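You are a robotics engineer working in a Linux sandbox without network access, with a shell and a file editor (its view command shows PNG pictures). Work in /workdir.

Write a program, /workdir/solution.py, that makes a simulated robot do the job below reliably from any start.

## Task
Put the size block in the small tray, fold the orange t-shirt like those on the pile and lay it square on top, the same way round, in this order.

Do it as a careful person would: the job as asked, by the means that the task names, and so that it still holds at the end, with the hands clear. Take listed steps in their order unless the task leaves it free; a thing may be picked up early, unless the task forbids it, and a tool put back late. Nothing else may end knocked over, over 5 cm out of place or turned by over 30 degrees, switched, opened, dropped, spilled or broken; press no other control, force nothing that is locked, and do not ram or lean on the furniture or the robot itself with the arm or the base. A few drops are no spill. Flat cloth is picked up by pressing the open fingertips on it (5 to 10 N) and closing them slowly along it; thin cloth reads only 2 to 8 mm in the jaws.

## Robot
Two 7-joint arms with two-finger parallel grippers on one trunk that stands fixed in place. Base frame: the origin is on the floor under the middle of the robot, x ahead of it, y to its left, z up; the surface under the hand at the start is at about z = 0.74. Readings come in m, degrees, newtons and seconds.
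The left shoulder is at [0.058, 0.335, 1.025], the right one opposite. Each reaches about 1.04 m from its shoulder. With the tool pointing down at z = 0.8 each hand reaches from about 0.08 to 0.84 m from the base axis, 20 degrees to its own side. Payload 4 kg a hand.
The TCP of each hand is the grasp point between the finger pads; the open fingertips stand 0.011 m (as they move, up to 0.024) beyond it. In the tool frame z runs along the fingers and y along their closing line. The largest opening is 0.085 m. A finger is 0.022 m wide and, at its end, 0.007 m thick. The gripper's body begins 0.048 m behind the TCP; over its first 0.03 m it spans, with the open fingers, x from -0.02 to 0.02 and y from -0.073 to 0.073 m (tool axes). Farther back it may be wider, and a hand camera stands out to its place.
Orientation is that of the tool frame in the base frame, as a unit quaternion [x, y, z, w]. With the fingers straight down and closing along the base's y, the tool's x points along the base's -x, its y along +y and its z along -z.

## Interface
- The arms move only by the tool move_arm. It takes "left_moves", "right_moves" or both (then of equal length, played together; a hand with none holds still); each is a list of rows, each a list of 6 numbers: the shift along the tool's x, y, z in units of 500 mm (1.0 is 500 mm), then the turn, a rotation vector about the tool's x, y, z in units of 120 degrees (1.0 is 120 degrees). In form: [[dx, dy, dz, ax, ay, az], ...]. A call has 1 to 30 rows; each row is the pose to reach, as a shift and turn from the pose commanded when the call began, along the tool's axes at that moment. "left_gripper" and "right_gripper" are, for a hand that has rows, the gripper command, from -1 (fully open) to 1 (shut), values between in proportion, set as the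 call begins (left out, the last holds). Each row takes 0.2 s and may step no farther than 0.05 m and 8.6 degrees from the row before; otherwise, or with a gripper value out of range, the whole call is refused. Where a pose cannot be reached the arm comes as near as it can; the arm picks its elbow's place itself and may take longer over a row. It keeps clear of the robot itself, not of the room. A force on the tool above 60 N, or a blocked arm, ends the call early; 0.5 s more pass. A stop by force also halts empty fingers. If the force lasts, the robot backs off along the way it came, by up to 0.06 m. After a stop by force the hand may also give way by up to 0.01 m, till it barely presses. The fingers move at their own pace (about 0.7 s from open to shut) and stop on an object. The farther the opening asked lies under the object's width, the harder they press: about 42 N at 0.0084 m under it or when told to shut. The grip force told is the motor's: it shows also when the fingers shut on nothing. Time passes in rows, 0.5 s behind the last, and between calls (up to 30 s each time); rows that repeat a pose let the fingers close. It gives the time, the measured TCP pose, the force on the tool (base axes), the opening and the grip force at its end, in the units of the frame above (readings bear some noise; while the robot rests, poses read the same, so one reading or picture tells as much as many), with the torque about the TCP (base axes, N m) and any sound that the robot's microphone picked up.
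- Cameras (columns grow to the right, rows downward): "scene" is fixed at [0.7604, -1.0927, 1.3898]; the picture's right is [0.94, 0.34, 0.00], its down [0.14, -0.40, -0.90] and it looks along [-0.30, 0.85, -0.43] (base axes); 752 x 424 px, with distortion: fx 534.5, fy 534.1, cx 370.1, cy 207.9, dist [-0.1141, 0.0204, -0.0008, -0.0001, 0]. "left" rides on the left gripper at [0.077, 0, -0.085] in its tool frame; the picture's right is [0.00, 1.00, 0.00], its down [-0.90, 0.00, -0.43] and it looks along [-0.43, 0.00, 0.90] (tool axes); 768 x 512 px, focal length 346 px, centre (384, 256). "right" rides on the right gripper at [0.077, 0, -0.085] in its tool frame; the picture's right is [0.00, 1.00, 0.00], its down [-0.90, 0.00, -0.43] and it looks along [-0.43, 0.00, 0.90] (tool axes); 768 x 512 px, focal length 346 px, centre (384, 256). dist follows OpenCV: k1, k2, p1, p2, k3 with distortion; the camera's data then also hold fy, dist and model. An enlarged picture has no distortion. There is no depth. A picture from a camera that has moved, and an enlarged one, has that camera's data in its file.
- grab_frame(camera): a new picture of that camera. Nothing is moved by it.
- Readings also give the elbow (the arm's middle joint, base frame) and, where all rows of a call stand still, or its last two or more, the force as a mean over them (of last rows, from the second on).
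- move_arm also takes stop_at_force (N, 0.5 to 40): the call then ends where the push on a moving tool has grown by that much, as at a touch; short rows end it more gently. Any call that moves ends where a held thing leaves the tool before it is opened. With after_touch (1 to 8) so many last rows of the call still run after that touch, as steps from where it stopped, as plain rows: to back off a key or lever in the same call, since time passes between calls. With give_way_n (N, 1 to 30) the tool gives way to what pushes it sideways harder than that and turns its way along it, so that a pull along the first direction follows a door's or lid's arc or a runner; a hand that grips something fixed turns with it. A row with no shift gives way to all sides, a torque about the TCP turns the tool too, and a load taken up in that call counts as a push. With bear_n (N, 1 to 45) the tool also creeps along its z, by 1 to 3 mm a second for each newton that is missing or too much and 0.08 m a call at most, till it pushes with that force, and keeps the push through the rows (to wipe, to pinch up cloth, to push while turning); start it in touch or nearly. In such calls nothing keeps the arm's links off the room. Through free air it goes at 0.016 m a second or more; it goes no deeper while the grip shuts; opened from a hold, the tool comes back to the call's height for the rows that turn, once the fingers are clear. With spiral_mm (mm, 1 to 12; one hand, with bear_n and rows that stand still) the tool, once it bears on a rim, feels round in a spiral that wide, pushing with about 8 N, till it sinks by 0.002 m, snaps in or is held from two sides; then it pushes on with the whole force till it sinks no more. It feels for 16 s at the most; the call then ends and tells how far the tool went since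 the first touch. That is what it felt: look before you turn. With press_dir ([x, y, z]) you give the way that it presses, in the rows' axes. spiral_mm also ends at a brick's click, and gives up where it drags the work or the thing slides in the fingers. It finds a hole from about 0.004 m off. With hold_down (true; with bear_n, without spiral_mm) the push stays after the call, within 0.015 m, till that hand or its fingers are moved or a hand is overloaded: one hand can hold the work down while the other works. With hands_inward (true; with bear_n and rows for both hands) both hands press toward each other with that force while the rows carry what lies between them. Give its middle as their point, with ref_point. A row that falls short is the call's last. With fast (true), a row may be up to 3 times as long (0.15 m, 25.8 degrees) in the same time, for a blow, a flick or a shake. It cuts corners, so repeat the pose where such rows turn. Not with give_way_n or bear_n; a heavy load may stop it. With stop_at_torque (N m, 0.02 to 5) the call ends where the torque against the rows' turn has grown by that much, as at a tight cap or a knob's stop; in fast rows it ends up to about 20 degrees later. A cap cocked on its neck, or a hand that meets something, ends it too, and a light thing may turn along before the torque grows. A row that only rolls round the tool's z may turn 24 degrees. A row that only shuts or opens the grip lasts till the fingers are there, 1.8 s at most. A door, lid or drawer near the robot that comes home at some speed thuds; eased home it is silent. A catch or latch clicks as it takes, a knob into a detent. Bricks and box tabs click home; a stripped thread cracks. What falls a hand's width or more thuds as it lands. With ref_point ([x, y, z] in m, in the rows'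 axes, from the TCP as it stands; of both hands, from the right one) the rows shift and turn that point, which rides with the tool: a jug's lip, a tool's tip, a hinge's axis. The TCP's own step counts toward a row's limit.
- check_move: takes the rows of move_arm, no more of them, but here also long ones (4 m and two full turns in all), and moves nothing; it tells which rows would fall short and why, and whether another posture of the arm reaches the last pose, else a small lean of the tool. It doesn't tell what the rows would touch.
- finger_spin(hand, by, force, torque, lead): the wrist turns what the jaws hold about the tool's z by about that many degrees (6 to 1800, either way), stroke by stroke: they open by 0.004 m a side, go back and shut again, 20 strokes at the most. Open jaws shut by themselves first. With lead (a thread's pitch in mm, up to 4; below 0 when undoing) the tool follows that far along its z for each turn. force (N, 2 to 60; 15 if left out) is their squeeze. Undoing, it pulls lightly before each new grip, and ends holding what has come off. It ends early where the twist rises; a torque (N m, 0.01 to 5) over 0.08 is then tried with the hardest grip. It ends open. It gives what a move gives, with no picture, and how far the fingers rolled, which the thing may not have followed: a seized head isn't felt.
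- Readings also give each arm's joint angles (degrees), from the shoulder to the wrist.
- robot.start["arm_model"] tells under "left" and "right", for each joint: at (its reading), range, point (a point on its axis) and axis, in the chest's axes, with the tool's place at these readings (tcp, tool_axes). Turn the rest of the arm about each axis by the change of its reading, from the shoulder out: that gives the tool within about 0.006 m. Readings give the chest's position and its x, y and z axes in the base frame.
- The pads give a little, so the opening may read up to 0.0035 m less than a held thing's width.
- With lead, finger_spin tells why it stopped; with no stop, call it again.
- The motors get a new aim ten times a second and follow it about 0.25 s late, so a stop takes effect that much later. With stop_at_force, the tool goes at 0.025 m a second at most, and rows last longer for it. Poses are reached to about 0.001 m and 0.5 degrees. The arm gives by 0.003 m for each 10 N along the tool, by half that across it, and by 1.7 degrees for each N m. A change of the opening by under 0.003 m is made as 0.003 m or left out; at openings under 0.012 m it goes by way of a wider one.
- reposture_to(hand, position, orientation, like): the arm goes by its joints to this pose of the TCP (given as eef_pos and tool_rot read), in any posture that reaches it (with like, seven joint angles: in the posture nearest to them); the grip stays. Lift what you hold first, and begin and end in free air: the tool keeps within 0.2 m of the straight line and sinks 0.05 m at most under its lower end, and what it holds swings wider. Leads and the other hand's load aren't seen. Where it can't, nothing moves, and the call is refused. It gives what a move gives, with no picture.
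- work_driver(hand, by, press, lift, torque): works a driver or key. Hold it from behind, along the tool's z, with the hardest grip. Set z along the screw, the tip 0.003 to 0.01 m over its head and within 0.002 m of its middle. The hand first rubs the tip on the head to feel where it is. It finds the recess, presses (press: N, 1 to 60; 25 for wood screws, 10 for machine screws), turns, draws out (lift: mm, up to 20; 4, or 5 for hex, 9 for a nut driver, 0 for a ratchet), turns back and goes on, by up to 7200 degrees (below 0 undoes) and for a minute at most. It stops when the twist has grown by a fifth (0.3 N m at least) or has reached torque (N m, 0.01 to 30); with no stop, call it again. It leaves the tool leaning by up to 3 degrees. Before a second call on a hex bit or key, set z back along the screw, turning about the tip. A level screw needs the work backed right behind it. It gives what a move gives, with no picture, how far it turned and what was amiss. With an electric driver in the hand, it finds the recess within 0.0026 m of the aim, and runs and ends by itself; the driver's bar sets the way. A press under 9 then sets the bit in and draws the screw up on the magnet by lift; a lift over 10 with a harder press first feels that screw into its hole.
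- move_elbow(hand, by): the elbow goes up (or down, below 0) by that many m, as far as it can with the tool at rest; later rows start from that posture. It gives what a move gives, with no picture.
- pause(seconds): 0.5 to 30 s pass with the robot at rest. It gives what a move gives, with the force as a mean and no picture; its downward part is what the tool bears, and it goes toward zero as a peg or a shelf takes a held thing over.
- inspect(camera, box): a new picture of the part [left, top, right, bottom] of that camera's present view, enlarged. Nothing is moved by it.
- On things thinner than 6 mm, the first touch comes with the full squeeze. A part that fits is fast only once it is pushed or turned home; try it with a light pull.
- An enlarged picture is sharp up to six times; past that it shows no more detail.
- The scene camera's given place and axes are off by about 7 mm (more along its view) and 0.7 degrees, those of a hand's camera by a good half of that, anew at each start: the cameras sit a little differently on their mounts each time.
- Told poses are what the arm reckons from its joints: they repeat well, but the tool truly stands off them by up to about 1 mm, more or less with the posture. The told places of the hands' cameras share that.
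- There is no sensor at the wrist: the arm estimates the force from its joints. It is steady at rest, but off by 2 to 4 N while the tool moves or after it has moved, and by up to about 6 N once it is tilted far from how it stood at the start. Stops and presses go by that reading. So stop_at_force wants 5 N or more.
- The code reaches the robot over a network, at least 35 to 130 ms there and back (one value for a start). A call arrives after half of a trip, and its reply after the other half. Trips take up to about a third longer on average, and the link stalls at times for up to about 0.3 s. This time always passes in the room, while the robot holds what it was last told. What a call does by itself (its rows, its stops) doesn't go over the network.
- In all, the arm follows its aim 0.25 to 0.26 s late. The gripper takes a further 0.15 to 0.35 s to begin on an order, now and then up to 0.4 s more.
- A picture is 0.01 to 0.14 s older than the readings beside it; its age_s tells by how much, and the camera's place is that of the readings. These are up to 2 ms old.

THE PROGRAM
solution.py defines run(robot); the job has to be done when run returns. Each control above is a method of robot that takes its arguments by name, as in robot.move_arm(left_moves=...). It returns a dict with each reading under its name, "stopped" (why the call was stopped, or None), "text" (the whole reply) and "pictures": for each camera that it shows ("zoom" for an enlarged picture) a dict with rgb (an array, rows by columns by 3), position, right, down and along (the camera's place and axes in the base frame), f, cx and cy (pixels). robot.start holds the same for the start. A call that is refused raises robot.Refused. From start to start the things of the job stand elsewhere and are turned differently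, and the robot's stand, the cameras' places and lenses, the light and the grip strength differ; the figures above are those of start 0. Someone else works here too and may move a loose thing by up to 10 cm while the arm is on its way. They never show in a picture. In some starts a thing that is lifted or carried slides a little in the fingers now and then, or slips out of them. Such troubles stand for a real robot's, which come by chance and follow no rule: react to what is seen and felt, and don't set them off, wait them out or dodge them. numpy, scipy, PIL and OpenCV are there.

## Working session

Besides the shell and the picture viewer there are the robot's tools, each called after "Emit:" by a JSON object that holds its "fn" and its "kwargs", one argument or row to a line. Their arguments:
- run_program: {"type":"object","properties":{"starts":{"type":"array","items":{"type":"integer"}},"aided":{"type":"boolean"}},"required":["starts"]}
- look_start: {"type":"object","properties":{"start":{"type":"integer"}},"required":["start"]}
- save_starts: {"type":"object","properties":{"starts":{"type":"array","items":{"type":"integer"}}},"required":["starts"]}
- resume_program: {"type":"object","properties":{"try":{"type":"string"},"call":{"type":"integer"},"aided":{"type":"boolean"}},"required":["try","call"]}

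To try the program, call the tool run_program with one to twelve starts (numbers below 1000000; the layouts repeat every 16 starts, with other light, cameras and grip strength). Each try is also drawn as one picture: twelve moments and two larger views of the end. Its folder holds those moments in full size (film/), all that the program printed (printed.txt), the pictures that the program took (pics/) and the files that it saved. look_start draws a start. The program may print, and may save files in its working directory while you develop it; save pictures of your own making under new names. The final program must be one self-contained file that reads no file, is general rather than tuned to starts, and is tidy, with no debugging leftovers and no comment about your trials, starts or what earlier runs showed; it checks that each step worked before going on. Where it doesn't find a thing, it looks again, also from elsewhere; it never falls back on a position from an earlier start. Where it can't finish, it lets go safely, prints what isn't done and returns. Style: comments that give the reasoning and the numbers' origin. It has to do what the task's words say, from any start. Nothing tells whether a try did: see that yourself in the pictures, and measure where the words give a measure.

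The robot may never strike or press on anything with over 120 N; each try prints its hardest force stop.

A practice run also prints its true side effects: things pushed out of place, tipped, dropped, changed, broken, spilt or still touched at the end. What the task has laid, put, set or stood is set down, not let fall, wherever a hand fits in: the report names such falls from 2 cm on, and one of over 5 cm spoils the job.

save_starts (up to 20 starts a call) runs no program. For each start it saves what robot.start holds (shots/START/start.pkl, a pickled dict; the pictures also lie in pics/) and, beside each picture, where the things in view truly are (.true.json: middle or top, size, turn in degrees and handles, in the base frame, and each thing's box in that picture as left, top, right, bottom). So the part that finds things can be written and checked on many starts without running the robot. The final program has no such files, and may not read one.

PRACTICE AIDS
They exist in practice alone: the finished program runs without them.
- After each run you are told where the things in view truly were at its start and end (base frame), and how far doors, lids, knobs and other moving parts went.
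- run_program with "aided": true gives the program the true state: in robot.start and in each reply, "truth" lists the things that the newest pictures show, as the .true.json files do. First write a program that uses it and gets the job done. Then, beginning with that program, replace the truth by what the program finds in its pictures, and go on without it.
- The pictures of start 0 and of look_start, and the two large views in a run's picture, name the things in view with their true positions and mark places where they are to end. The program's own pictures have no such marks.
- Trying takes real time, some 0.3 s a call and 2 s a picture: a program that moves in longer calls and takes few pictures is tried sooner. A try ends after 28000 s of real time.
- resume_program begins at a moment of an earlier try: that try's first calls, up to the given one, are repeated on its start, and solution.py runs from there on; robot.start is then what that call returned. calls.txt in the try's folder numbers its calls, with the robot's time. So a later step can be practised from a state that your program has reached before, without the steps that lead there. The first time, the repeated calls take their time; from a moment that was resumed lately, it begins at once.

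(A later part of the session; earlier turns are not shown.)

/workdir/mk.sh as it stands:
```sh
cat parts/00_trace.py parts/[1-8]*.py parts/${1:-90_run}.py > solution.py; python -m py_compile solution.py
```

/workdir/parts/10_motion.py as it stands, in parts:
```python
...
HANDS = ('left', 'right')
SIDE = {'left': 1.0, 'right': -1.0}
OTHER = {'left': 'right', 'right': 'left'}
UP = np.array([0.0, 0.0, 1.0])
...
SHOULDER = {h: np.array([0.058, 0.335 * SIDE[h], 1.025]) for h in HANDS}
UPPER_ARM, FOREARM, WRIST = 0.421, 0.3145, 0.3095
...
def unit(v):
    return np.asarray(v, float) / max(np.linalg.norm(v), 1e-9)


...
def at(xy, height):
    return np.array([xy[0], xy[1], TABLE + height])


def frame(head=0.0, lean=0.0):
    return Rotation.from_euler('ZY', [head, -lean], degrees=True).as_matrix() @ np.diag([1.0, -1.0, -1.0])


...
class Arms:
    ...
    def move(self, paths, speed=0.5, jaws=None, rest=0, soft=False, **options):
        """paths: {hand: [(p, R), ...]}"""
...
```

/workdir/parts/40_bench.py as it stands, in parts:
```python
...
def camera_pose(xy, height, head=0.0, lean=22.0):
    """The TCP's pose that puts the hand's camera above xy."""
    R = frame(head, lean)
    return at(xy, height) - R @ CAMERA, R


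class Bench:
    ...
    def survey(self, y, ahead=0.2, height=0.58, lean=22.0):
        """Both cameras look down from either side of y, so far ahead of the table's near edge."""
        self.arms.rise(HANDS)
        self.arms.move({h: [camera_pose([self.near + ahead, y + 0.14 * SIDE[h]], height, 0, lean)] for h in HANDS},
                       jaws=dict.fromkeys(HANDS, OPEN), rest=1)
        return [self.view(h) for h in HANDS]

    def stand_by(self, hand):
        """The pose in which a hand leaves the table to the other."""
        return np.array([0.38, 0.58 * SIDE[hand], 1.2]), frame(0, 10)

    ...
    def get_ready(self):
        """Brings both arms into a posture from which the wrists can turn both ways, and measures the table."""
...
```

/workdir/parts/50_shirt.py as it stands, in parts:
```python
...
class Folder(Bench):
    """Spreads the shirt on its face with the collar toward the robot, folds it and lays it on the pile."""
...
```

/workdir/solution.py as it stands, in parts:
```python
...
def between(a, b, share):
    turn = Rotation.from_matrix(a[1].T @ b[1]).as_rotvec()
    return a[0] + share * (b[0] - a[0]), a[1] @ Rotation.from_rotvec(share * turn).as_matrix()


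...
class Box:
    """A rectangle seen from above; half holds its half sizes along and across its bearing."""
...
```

View /workdir/v/a.png

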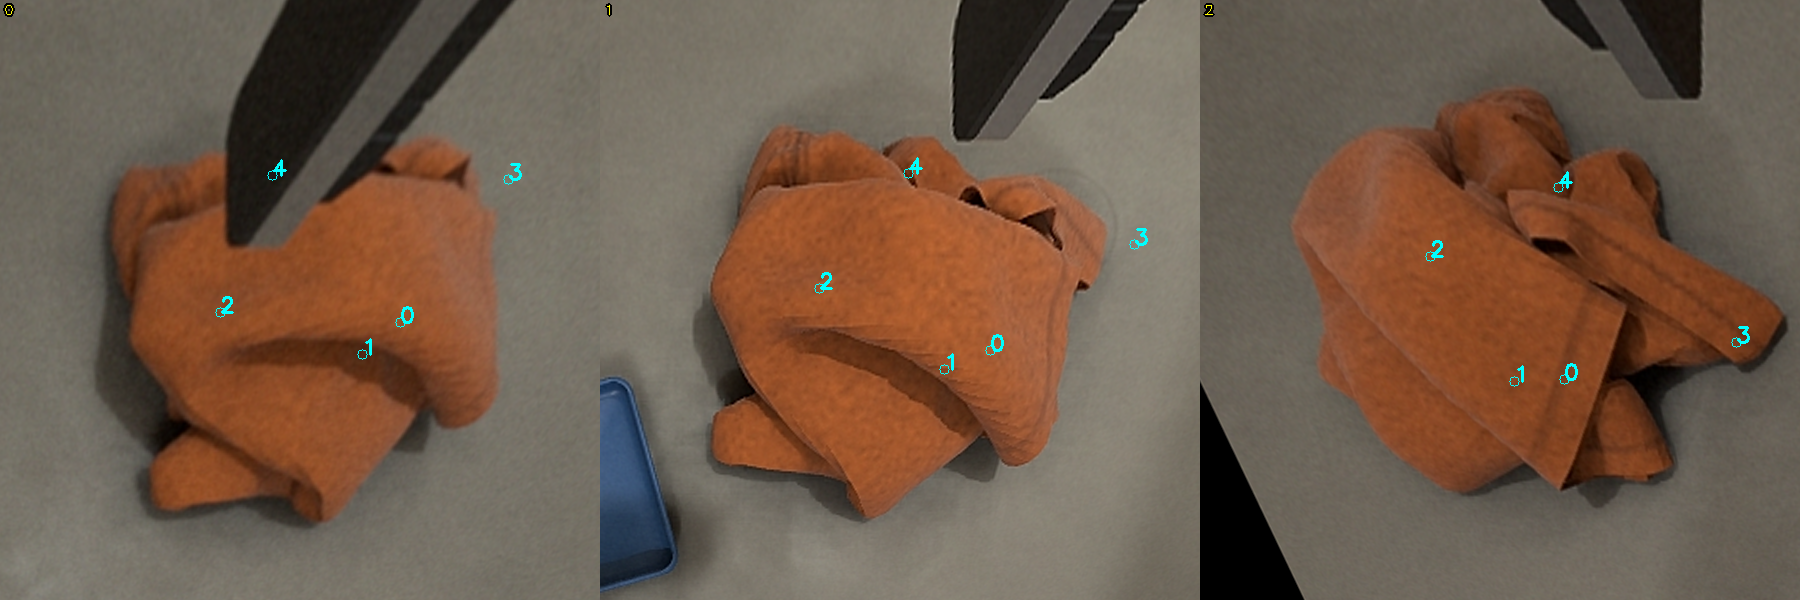

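```bash
cd /workdir; cat > parts/00_trace.py <<'E'
import time as _time, sys as _sys
_T0=_time.time(); _LOG=[]
def log(*a):
    if not _LOG: _LOG.append(open('log.txt','w'))
    print(*a,file=_LOG[0],flush=True)
def swivel(s,h):
    R=Rotation.from_quat(s[h+'_tool_rot']).as_matrix(); w=unit(np.array(s[h+'_eef_pos'])-WRIST*R[:,2]-SHOULDER[h]); e=np.array(s[h+'_elbow'])-SHOULDER[h]
    up=unit(UP-w[2]*w); return SIDE[h]*np.degrees(np.arctan2(e@np.cross(up,w),e@up))
def trace(A,tag):
    s=A.state
    extra=[l[l.find('(row'):] if '(row' in l else l for l in s['text'].split('\n') if 'short' in l or 'sound' in l or 'heard' in l]
    log('   %5.1f w%4.0f %s'%(s['clock'],_time.time()-_T0,tag),s['stopped'] or '',*['|%s %.3f %.3f %.3f F%s w%.1f q%s s%.0f'%(h[0],*s[h+'_eef_pos'],s[h+'_force'][2],1000*s[h+'_width'],','.join('%.0f'%q for q in s[h+'_joint angles']),swivel(s,h)) for h in ('left','right')],*extra)
def truth(A,name='orange t-shirt'):
    for t in A.state.get('truth',[]):
        if t['name']==name: return t
E
python - <<'E'
import pickle,numpy as np
for s in range(16):
    d=pickle.load(open(f'/workdir/shots/{s}/start.pkl','rb')); print(s,d['left_eef_pos'],d['right_eef_pos'],d['chest position'], d['left_joint angles'],d['right_joint angles'])
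E
cat > parts/x2.py <<'E'


def run(robot):
    job = Folder(robot); arms = job.arms
    job.get_ready()
    lane, near = 0.0, 0.3
    def seq():
        for hand in HANDS:
            side = SIDE[hand]; free = OTHER[hand]
            log('trail', hand)
            arms.move({free: [job.stand_by(free)], hand: [(at([0.55, 0], 0.25), frame(-60 * side, 20))]})
            R = frame(-90 * side, 20)
            arms.move({hand: [(at([0.52, -0.17 * side], 0.53), R)]}, speed=0.3)
            arms.move({hand: [(at([0.52, 0.26 * side], 0.2), R)]}, speed=0.3)
            arms.move({free: [camera_pose([0.44, -0.14 * side], 0.45)]})
            arms.move({free: [(at([0.52, -0.2 * side], 0.2), frame(90 * side, 20))]})
            for x, z, lean in ((0.67, 0.46, 45), (0.75, 0.3, 45), (0.37, 0.16, 20)):
                arms.move({h: [(at([x, 0.22 * SIDE[h]], z), frame(-90 * SIDE[h], lean))] for h in HANDS}, speed=0.3)
            job.survey(0.0)
    seq()
    log('ELBOW')
    for h in HANDS:
        arms.state.update(robot.move_elbow(hand=h, by=-0.1)); trace(arms, 'elbow')
    seq()
E
sh mk.sh x2
```

```text
0 [0.4273, 0.17, 1.1077] [0.4916, -0.2312, 1.0111] [0.0, -0.0, 1.0249] [-16.9, 20.2, -58.5, 80.3, 17.1, 88.8, 139.6] [-19.4, 27.8, -49.8, 87.2, 21.6, 75.1, 147.4]
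1 [0.4944, 0.2259, 1.0184] [0.5123, -0.1807, 1.0218] [-0.0001, -0.0, 1.0248] [-18.8, 28.2, -50.5, 85.4, 22.0, 76.7, 146.6] [-9.2, 30.9, -45.9, 79.1, 22.0, 79.1, 143.3]
2 [0.498, 0.2159, 1.0209] [0.4457, -0.1127, 1.0924] [-0.0, -0.0, 1.0248] [-16.4, 28.6, -49.2, 83.8, 21.8, 77.5, 146.0] [13.5, 19.6, -23.3, 75.8, 7.6, 86.2, 143.9]
3 [0.376, -0.0002, 1.0128] [0.4565, -0.4294, 1.1113] [-0.0001, -0.0, 1.0248] [41.2, 22.3, -7.2, 85.0, 2.9, 73.1, 131.2] [33.1, 21.1, 70.4, 81.1, -19.9, 91.5, -144.5]
4 [0.5112, 0.1838, 1.0465] [0.4283, -0.1664, 1.1113] [0.0, -0.0001, 1.0248] [-8.0, 29.0, -43.4, 76.0, 19.6, 82.5, 145.7] [-2.2, 15.2, -35.3, 79.7, 8.8, 87.7, 147.7]
5 [0.541, 0.0489, 1.1108] [0.473, -0.4114, 1.0179] [-0.0001, 0.0, 1.0248] [24.8, 36.9, -14.1, 43.3, 8.5, 100.5, 145.4] [24.2, 21.0, 50.2, 92.8, -16.8, 74.0, -151.2]
6 [0.5083, 0.1929, 1.0133] [0.4852, -0.245, 1.0736] [-0.0, -0.0, 1.0249] [-13.5, 31.9, -51.1, 81.6, 24.8, 78.2, 141.7] [-28.8, 30.0, -67.1, 79.8, 27.4, 87.7, 143.6]
7 [0.5265, 0.1361, 1.0062] [0.2748, -0.6039, 1.0917] [0.0002, 0.0001, 1.0248] [0.6, 33.7, -38.9, 75.1, 20.9, 78.2, 141.0] [-52.7, 5.0, -0.6, 92.9, 0.0, 82.1, -127.9]
8 [0.4318, 0.159, 1.0743] [0.505, -0.2932, 1.0379] [-0.0, 0.0001, 1.0247] [-2.1, 17.0, -36.4, 84.6, 10.1, 81.7, 145.4] [-32.2, 31.1, -61.1, 82.7, 27.1, 82.0, 150.9]
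9 [0.3744, 0.0361, 1.026] [0.4575, -0.4691, 1.0481] [0.0, 0.0, 1.0249] [24.5, 20.0, -25.9, 88.0, 8.9, 74.0, 128.5] [19.7, 20.9, 56.0, 88.8, -17.5, 79.6, -142.3]
10 [0.5192, 0.1607, 1.0393] [0.4547, -0.2976, 1.0869] [-0.0001, -0.0001, 1.0248] [-3.2, 30.7, -40.8, 73.9, 19.7, 82.4, 144.0] [-43.9, 28.3, -77.6, 84.4, 27.6, 89.1, 147.5]
11 [0.4278, 0.1675, 1.0653] [0.4125, -0.2041, 1.1099] [0.0001, 0.0001, 1.0248] [-5.5, 16.7, -39.2, 87.2, 10.6, 79.8, 145.6] [-32.4, 21.9, -75.5, 84.3, 21.3, 89.8, 137.9]
12 [0.4478, 0.1051, 1.0437] [0.534, -0.329, 1.0063] [-0.0, 0.0001, 1.0249] [8.5, 22.9, -32.3, 82.0, 12.2, 78.7, 138.8] [-35.9, 39.3, -66.4, 81.4, 35.8, 82.2, 149.8]
13 [0.4417, 0.1278, 1.0456] [0.416, -0.1955, 1.1027] [0.0002, -0.0001, 1.0249] [1.0, 21.9, -39.2, 84.7, 13.9, 78.4, 139.1] [-21.2, 15.8, -55.4, 84.7, 13.0, 86.2, 146.0]
14 [0.4517, 0.0871, 1.0514] [0.2738, -0.6014, 1.0902] [0.0002, 0.0001, 1.0247] [18.5, 22.5, -20.0, 78.7, 7.6, 80.0, 141.6] [-54.6, 4.7, -2.8, 93.4, 0.2, 81.9, -128.2]
15 [0.5043, 0.2039, 1.0147] [0.4962, -0.2228, 1.0664] [-0.0001, -0.0001, 1.0249] [-12.5, 28.9, -45.1, 83.2, 20.6, 76.3, 145.9] [-22.9, 30.9, -63.0, 78.0, 27.3, 87.0, 142.0]
```

Emit:
{"fn": "run_program", "kwargs": {
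  "starts": [15]
}}

```text
start 15: the program ran to its end; ended at 126 s after 55 calls; force stops 0; side effects: none; picture: runs/021_start15/film.png
truly, at the start (base frame, m): size block middle [0.629, -0.484, 0.811], turned -74.0 degrees; tee dish top [0.568, 0.302, 0.744], turned -32.0 degrees; orange t-shirt middle [0.584, -0.053, 0.773], its own corners (two of the hem, then the upper outer ends) [[0.544, -0.085, 0.775], [0.543, -0.06, 0.741], [0.606, -0.018, 0.741], [0.563, -0.171, 0.751]], the middle of its top edge [0.64, -0.082, 0.742], 18% lying open; small tray middle [0.568, 0.302, 0.748], turned -32.0 degrees; folded orange t-shirt middle [0.654, -0.477, 0.792], turned -82.0 degrees; folded orange t-shirt middle [0.66, -0.477, 0.771], turned -81.0 degrees; folded orange t-shirt middle [0.665, -0.471, 0.75], turned -83.0 degrees
truly, at the end (base frame, m): size block middle [0.629, -0.484, 0.811], turned -74.0 degrees; tee dish top [0.568, 0.302, 0.744], turned -32.0 degrees; orange t-shirt middle [0.584, -0.053, 0.773], its own corners (two of the hem, then the upper outer ends) [[0.544, -0.085, 0.775], [0.543, -0.06, 0.741], [0.606, -0.018, 0.741], [0.563, -0.171, 0.751]], the middle of its top edge [0.64, -0.082, 0.742], 18% lying open
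```

```bash
cd /workdir; cut -c1-260 runs/021*/log.txt | sed 's/ F[-0-9.]* w[0-9.]*//g; s/move \([0-9]*\) rows/m\1/'
```

```text
     1.2 w   2 m3  |l 0.420 0.280 1.200 q-31,10,-49,71,8,100,164 s12 |r 0.420 -0.280 1.201 q-44,16,-72,70,16,102,157 s24
    11.7 w  12 repose  |l 0.406 0.170 1.254 q-13,-0,-46,72,10,91,-30 s-1 |r 0.420 -0.280 1.200 q-43,16,-71,70,16,102,156 s25
    21.9 w  24 repose  |l 0.407 0.170 1.254 q-13,-0,-46,72,10,91,-30 s-1 |r 0.407 -0.171 1.254 q-19,0,-52,72,10,92,-30 s-0
    22.8 w  25 m2  |l 0.403 0.170 1.255 q-13,1,-46,70,10,94,-31 s1 |r 0.403 -0.170 1.256 q-18,2,-52,70,12,94,-32 s2
    24.5 w  30 m3  |l 0.446 0.170 1.245 q-17,-12,-42,90,9,63,-28 s-18 |r 0.446 -0.169 1.245 q-14,-12,-40,90,11,63,-30 s-17
table [ 0.299 -0.739] [0.929 0.455]
trail left
    27.7 w  35 m5  |l 0.550 0.002 0.990 q2,37,-48,81,24,54,10 s31 |r 0.381 -0.579 1.200 q-27,7,20,72,-10,94,45 s-4
    29.8 w  38 m6  |l 0.521 -0.169 1.270 q25,38,-54,31,25,83,32 s46 |r 0.381 -0.579 1.200 q-27,7,20,72,-10,94,45 s-4
    33.4 w  42 m10  |l 0.522 0.257 0.938 q-39,41,-59,93,17,59,71 s38 |r 0.381 -0.579 1.200 q-27,7,20,72,-10,94,45 s-4
    36.5 w  45 m5  |l 0.523 0.257 0.939 q-39,41,-59,93,17,59,71 s38 |r 0.399 -0.142 1.083 q1,-1,-37,105,15,59,-44 s-1
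    39.9 w  49 m5  |l 0.523 0.257 0.939 q-39,41,-59,93,17,59,71 s38 |r 0.519 -0.199 0.941 q-32,41,-59,93,18,58,63 s38
    41.9 w  52 m6  |l 0.670 0.220 1.199 q-27,50,-66,35,3,92,71 s57 |r 0.670 -0.220 1.200 q-27,51,-67,34,4,93,71 s59
    43.8 w  54 m3  |l 0.750 0.220 1.041 q-20,65,-60,29,8,87,81 s58 |r 0.749 -0.220 1.040 q-21,66,-63,31,10,86,80 s60
    46.9 w  58 m7  |l 0.371 0.220 0.898 q-47,30,-65,124,12,38,68 s30 |r 0.371 -0.220 0.900 q-48,30,-66,123,13,39,66 s31
    49.8 w  61 m6  |l 0.459 0.139 1.213 q-88,-24,-83,74,-24,85,-2 s-45 |r 0.457 -0.140 1.212 q-87,-25,-80,75,-25,86,-0 s-48
trail right
    52.2 w  65 m5  |l 0.379 0.580 1.199 q-82,13,-53,69,5,94,32 s17 |r 0.550 0.000 0.990 q-123,-38,-125,81,-50,68,65 s-37
    54.2 w  68 m6  |l 0.379 0.580 1.200 q-82,13,-53,69,5,94,32 s16 |r 0.520 0.170 1.270 q-129,-36,-131,31,-56,91,56 s-42
    57.6 w  71 m10  |l 0.378 0.580 1.200 q-82,13,-53,70,5,94,32 s16 |r 0.520 -0.258 0.939 q-155,-36,-129,94,-47,77,129 s-31
    60.0 w  75 m5  |l 0.401 0.141 1.083 q-69,-31,-70,104,-30,66,3 s-50 |r 0.520 -0.258 0.939 q-155,-36,-129,94,-47,77,129 s-31
    63.0 w  78 m5  |l 0.520 0.198 0.939 q-150,-34,-133,94,-46,74,122 s-29 |r 0.520 -0.258 0.939 q-155,-36,-129,94,-47,77,129 s-32
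    65.4 w  82 m6  |l 0.659 0.217 1.181 q-175,-46,-122,39,-88,118,98 s-50 |r 0.650 -0.225 1.163 q-176,-46,-125,41,-82,118,101 s-47 (row 6: joint 1, 6 at its end (1 is at the shoulder); short by 0.022 m and 3.0 degrees) (row 6: jo
    66.9 w  84 m3  |l 0.681 0.216 1.144 q-175,-52,-118,38,-93,117,99 s-56 |r 0.673 -0.222 1.131 q-175,-51,-119,39,-89,117,102 s-54 (row 1: joint 1, 6 at its end (1 is at the shoulder); short by 0.011 m and 1.0 degrees) (row 1: jo
    69.2 w  87 m7  |l 0.368 0.220 0.900 q-126,-47,-88,124,-60,87,155 s-57 |r 0.369 -0.222 0.901 q-126,-44,-91,123,-59,84,152 s-53
    74.7 w  93 m6  |l 0.461 0.139 1.211 q-94,-37,-66,74,-43,95,13 s-71 |r 0.460 -0.139 1.210 q-108,-53,-44,75,-66,116,28 s-108
ELBOW
    75.9 w  96 elbow  |l 0.461 0.139 1.211 q-94,-37,-66,74,-43,95,13 s-71 |r 0.460 -0.139 1.210 q-108,-53,-44,75,-66,116,28 s-108
    76.7 w  97 elbow  |l 0.461 0.139 1.211 q-94,-37,-66,74,-43,95,13 s-71 |r 0.460 -0.139 1.211 q-108,-53,-44,75,-66,116,28 s-108
trail left
    78.8 w 100 m5  |l 0.550 0.001 0.990 q-118,-45,-108,80,-62,78,71 s-51 |r 0.380 -0.581 1.200 q-174,-29,-82,68,-42,110,76 s-55
    80.7 w 102 m6  |l 0.519 -0.171 1.268 q-126,-39,-115,31,-69,95,57 s-56 |r 0.381 -0.580 1.200 q-173,-29,-82,69,-42,110,76 s-55
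    84.1 w 106 m10  |l 0.525 0.259 0.940 q-149,-42,-115,92,-55,86,135 s-43 |r 0.381 -0.580 1.200 q-173,-29,-82,69,-42,110,76 s-56
    86.9 w 109 m5  |l 0.525 0.258 0.940 q-149,-42,-115,92,-55,86,135 s-43 |r 0.400 -0.141 1.084 q-101,-68,-38,104,-64,113,43 s-117
    89.9 w 112 m5  |l 0.525 0.258 0.940 q-149,-42,-115,92,-55,86,135 s-43 |r 0.520 -0.199 0.940 q-139,-46,-107,94,-61,88,131 s-51
    92.8 w 116 m6  |l 0.653 0.224 1.172 q-176,-46,-123,40,-84,118,100 s-49 |r 0.655 -0.215 1.173 q-175,-46,-124,39,-84,117,99 s-48 (row 6: joint 1, 6 at its end (1 is at the shoulder); short by 0.031 m and 4.0 degrees) (row 6: jo
    94.3 w 119 m3  |l 0.677 0.221 1.138 q-175,-51,-118,38,-91,118,101 s-55 |r 0.678 -0.215 1.138 q-175,-52,-119,37,-91,118,100 s-55 (row 1: joint 1, 6 at its end (1 is at the shoulder); short by 0.011 m and 1.0 degrees) (row 1: 
    97.2 w 122 m7  |l 0.371 0.220 0.899 q-125,-46,-89,123,-60,86,153 s-56 |r 0.372 -0.220 0.899 q-125,-46,-90,124,-60,85,153 s-56
   101.5 w 126 m6  |l 0.460 0.142 1.213 q-94,-36,-66,74,-43,96,13 s-71 |r 0.459 -0.141 1.212 q-109,-53,-43,75,-66,117,29 s-109
trail right
   104.4 w 132 m5  |l 0.379 0.580 1.200 q-173,-21,-96,70,-32,104,68 s-40 |r 0.548 0.000 0.991 q-115,-61,-82,80,-82,98,77 s-79
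   106.4 w 133 m6  |l 0.379 0.580 1.200 q-173,-21,-95,70,-32,103,67 s-40 |r 0.520 0.170 1.271 q-123,-43,-94,31,-88,100,58 s-74
   109.1 w 136 m10  |l 0.379 0.580 1.200 q-173,-21,-95,70,-32,103,67 s-40 |r 0.522 -0.259 0.937 q-145,-52,-99,93,-64,97,142 s-59
   112.2 w 140 m5  |l 0.400 0.140 1.081 q-90,-58,-49,104,-57,96,33 s-96 |r 0.522 -0.258 0.938 q-144,-52,-99,93,-64,97,142 s-59
   115.3 w 143 m5  |l 0.519 0.199 0.940 q-142,-40,-117,93,-55,82,128 s-41 |r 0.522 -0.258 0.938 q-145,-52,-99,93,-64,97,142 s-59
   117.4 w 147 m6  |l 0.658 0.216 1.182 q-175,-46,-122,40,-87,118,98 s-50 |r 0.650 -0.224 1.164 q-175,-46,-125,41,-82,117,101 s-47 (row 6: joint 1, 6 at its end (1 is at the shoulder); short by 0.022 m and 3.0 degrees) (row 6: jo
   118.4 w 148 m3  |l 0.681 0.216 1.143 q-175,-52,-118,38,-93,117,100 s-55 |r 0.675 -0.221 1.130 q-175,-52,-120,38,-89,117,101 s-54 (row 1: joint 1, 6 at its end (1 is at the shoulder); short by 0.011 m and 1.0 degrees) (row 1: j
   121.4 w 151 m7  |l 0.371 0.220 0.900 q-125,-47,-88,123,-60,87,154 s-57 |r 0.369 -0.220 0.900 q-126,-44,-90,124,-60,84,152 s-54
   125.6 w 156 m6  |l 0.458 0.139 1.212 q-94,-37,-65,74,-43,96,13 s-72 |r 0.458 -0.139 1.212 q-108,-52,-44,75,-66,117,28 s-108
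```

```bash
cd /workdir; cat > dry.py <<'E'
"""A kinematic stand-in for the robot: follows rows by least-norm IK, to see the postures."""
import numpy as np, ik, solution as S
from scipy.spatial.transform import Rotation as Rot
class Refused(Exception): pass
class Dry:
    Refused=Refused
    def __init__(s,q): s.q={h:np.array(q[h],float) for h in S.HANDS}; s.t=0; s.start=s.state('')
    def state(s,text):
        d=dict(clock=s.t,stopped=None,text=text)
        for h in S.HANDS:
            p,R,pts,_=ik.fk(h,s.q[h])
            d.update({h+'_eef_pos':p,h+'_tool_rot':Rot.from_matrix(R).as_quat(),h+'_width':0.004,h+'_force':[0,0,0],h+'_joint angles':s.q[h].copy(),h+'_elbow':pts[3],h+'_gripper_force':0})
        return d
    def move_arm(s,**k):
        text=''
        for h in S.HANDS:
            if h+'_moves' in k:
                p0,R0,_,_=ik.fk(h,s.q[h]); last=(p0,R0)
                for r in k[h+'_moves']:
                    goal=(p0+R0@np.array(r[:3])*0.5,R0@Rot.from_rotvec(np.array(r[3:])*120,degrees=True).as_matrix())
                    for sh in (0.25,0.5,0.75,1): s.q[h],e=ik.ik(h,s.q[h],*S.between(last,goal,sh),n=12)
                    last=goal
                    if e>0.004: text=f'{h} (row short by {e:.3f}'
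                n=len(k[h+'_moves'])
        s.t+=0.5+0.2*n
        return s.state(text)
    def reposture_to(s,hand,position,orientation,like):
        s.q[hand],e=ik.ik(hand,like,np.array(position),Rot.from_quat(orientation).as_matrix(),n=200); s.t+=5
        return s.state('')
E
cat > t4.py <<'E'
from dry import *
from solution import *
S.log=print
job=Folder(Dry({'left':[-17,-12,-42,90,9,63,-28],'right':[-14,-12,-40,90,11,63,-30]})); arms=job.arms
job.table=Box((0.61,-0.14),0,(0.313,0.6)); job.view=lambda h:None
for hand in HANDS:
    side = SIDE[hand]; free = OTHER[hand]
    arms.move({free: [job.stand_by(free)], hand: [(at([0.55, 0], 0.25), frame(-60 * side, 20))]})
    R = frame(-90 * side, 20)
    arms.move({hand: [(at([0.52, -0.17 * side], 0.53), R)]}, speed=0.3)
    arms.move({hand: [(at([0.52, 0.26 * side], 0.2), R)]}, speed=0.3)
    arms.move({free: [camera_pose([0.44, -0.14 * side], 0.45)]})
    arms.move({free: [(at([0.52, -0.2 * side], 0.2), frame(90 * side, 20))]})
    for x, z, lean in ((0.67, 0.46, 45), (0.75, 0.3, 45), (0.37, 0.16, 20)):
        arms.move({h: [(at([x, 0.22 * SIDE[h]], z), frame(-90 * SIDE[h], lean))] for h in HANDS}, speed=0.3)
    job.survey(0.0)
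E
python t4.py | sed 's/ F[-0-9.]* w[0-9.]*//g; s/move \([0-9]*\) rows/m\1/'
```

```text
     1.5 w   0 m5  |l 0.550 0.000 0.990 q1,38,-49,81,25,55,10 s32 |r 0.380 -0.580 1.200 q-28,8,19,71,-10,95,45 s-4
     3.2 w   0 m6  |l 0.520 -0.170 1.270 q25,38,-56,31,27,83,32 s47 |r 0.380 -0.580 1.200 q-28,8,19,71,-10,95,45 s-4
     5.7 w   0 m10  |l 0.520 0.260 0.940 q-41,44,-64,93,22,61,66 s43 |r 0.380 -0.580 1.200 q-28,8,19,71,-10,95,45 s-4
     7.2 w   0 m5  |l 0.520 0.260 0.940 q-41,44,-64,93,22,61,66 s43 |r 0.400 -0.140 1.082 q3,-1,-36,105,15,60,-45 s-1
     8.7 w   0 m5  |l 0.520 0.260 0.940 q-41,44,-64,93,22,61,66 s43 |r 0.520 -0.200 0.940 q-20,32,-35,94,-2,55,81 s20
    10.4 w   0 m6  |l 0.670 0.220 1.200 q-27,52,-72,35,9,93,69 s63 |r 0.670 -0.220 1.200 q-23,46,-42,35,-17,94,79 s36
    11.5 w   0 m3  |l 0.750 0.220 1.040 q-21,67,-67,30,14,87,79 s64 |r 0.750 -0.220 1.040 q-18,61,-39,30,-12,87,87 s37
    13.4 w   1 m7  |l 0.370 0.220 0.900 q-50,33,-70,124,18,39,61 s34 |r 0.370 -0.220 0.900 q-33,20,-42,124,-11,39,91 s15
    15.1 w   1 m6  |l 0.457 0.140 1.212 q-94,-11,-110,74,-3,81,-18 s-21 |r 0.457 -0.140 1.212 q-11,8,-54,75,21,84,-41 s11
    16.6 w   1 m5  |l 0.380 0.580 1.200 q-93,32,-98,69,33,102,7 s56 |r 0.550 -0.000 0.990 q-3,42,-60,80,35,58,3 s41
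    18.3 w   1 m6  |l 0.380 0.580 1.200 q-93,32,-98,69,33,102,7 s56 |r 0.520 0.170 1.270 q23,40,-67,31,37,84,29 s57
    20.8 w   1 m10  |l 0.380 0.580 1.200 q-93,32,-98,69,33,102,7 s56 |r 0.520 -0.260 0.940 q-44,51,-77,93,34,66,56 s56
    22.3 w   1 m5  |l 0.400 0.140 1.082 q-101,1,-138,105,16,59,-42 s-3 |r 0.520 -0.260 0.940 q-44,51,-77,93,34,66,56 s56
    23.8 w   1 m5  |l 0.520 0.200 0.940 q-157,-31,-145,94,-40,69,116 s-21 |r 0.520 -0.260 0.940 q-44,51,-77,93,34,66,56 s56
    25.5 w   1 m6  |l 0.666 0.215 1.197 q-175,-46,-120,41,-91,116,98 s-51 |r 0.670 -0.220 1.200 q-28,55,-85,35,21,94,65 s76 (row short by 0.010
    26.6 w   1 m3  |l 0.747 0.218 1.039 q-175,-68,-93,34,-123,117,100 s-82 |r 0.750 -0.220 1.040 q-22,69,-80,30,27,88,75 s76 (row short by 0.006
    28.5 w   1 m7  |l 0.370 0.220 0.900 q-127,-62,-75,124,-64,106,163 s-79 |r 0.370 -0.220 0.900 q-53,41,-80,124,32,44,46 s46
    30.2 w   1 m6  |l 0.457 0.140 1.212 q-109,-52,-43,75,-66,117,28 s-108 |r 0.457 -0.140 1.212 q-90,-14,-101,74,-8,81,-15 s-26
```

```bash
cd /workdir; cat >> dry.py <<'E'
    def set_swivel(s,h,goal):
        p,R,_,_=ik.fk(h,s.q[h])
        for i in range(200):
            sw=S.swivel(s.state(''),h)
            if abs(sw-goal)<1: break
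            P,Q,pts,ax=ik.fk(h,s.q[h]); J=np.vstack([np.cross(ax,P-pts).T,ax.T]); n=np.linalg.svd(J)[2][-1]
            q0=s.q[h].copy(); s.q[h]=q0+0.1*n; d=S.swivel(s.state(''),h)-sw
            s.q[h]=ik.ik(h,q0+np.sign(d*(goal-sw))*1.5*n,p,R)[0]
        return s.state('')
E
cat > t4.py <<'E'
from dry import *
from solution import *
S.log=lambda *a:None
for s0 in (30,45,60):
  for mode in ('direct','turnfirst','risefirst'):
    D=Dry({'left':[-50,33,-70,124,18,39,61],'right':[-50,33,-70,124,18,39,61]}); job=Folder(D); arms=job.arms
    arms.state.update(D.set_swivel('left',s0))
    p,R=camera_pose([0.5,0.14],0.58)
    if mode=='turnfirst': arms.move({'left':[(None,R)]})
    if mode=='risefirst': arms.move({'left':[(p,None)]})
    m=swivel(arms.state,'left')
    arms.move({'left':[(p,R)]})
    print(s0,mode,round(m),round(swivel(arms.state,'left')),np.round(D.q['left']))
for s in (30,45,60):
    D.q['left']=np.array([-11,8,-54,75,21,84,-41.]);arms.state.update(D.set_swivel('left',s)); print(s,np.round(D.q['left']),arms.state['left_elbow'])
E
python t4.py
```

```text
30 direct 31 -43 [-88. -23. -85.  74. -22.  85.  -3.]
30 turnfirst 2 3 [ 18.   5. -17.  75.  14.  82. -35.]
30 risefirst 37 12 [-11.   9. -54.  74.  22.  84. -41.]
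45 direct 44 -27 [ -91.  -14. -102.   74.   -9.   81.  -14.]
45 turnfirst 4 6 [  6.   6. -32.  75.  16.  82. -37.]
45 risefirst 50 15 [-16.  10. -62.  74.  24.  85. -43.]
60 direct 59 19 [-20.  13. -69.  74.  28.  86. -46.]
60 turnfirst 7 12 [-11.   9. -55.  74.  22.  84. -41.]
60 risefirst 63 19 [-20.  12. -69.  74.  28.  86. -45.]
30 [-25.  18. -84.  75.  36.  90. -53.] [0.16571227 0.39138364 1.42771739]
45 [-24.  26. -96.  75.  46.  97. -61.] [0.2155739  0.41278556 1.40722782]
60 [ -20.   33. -106.   75.   56.  105.  -68.] [0.2666373  0.42041952 1.3803951 ]
```

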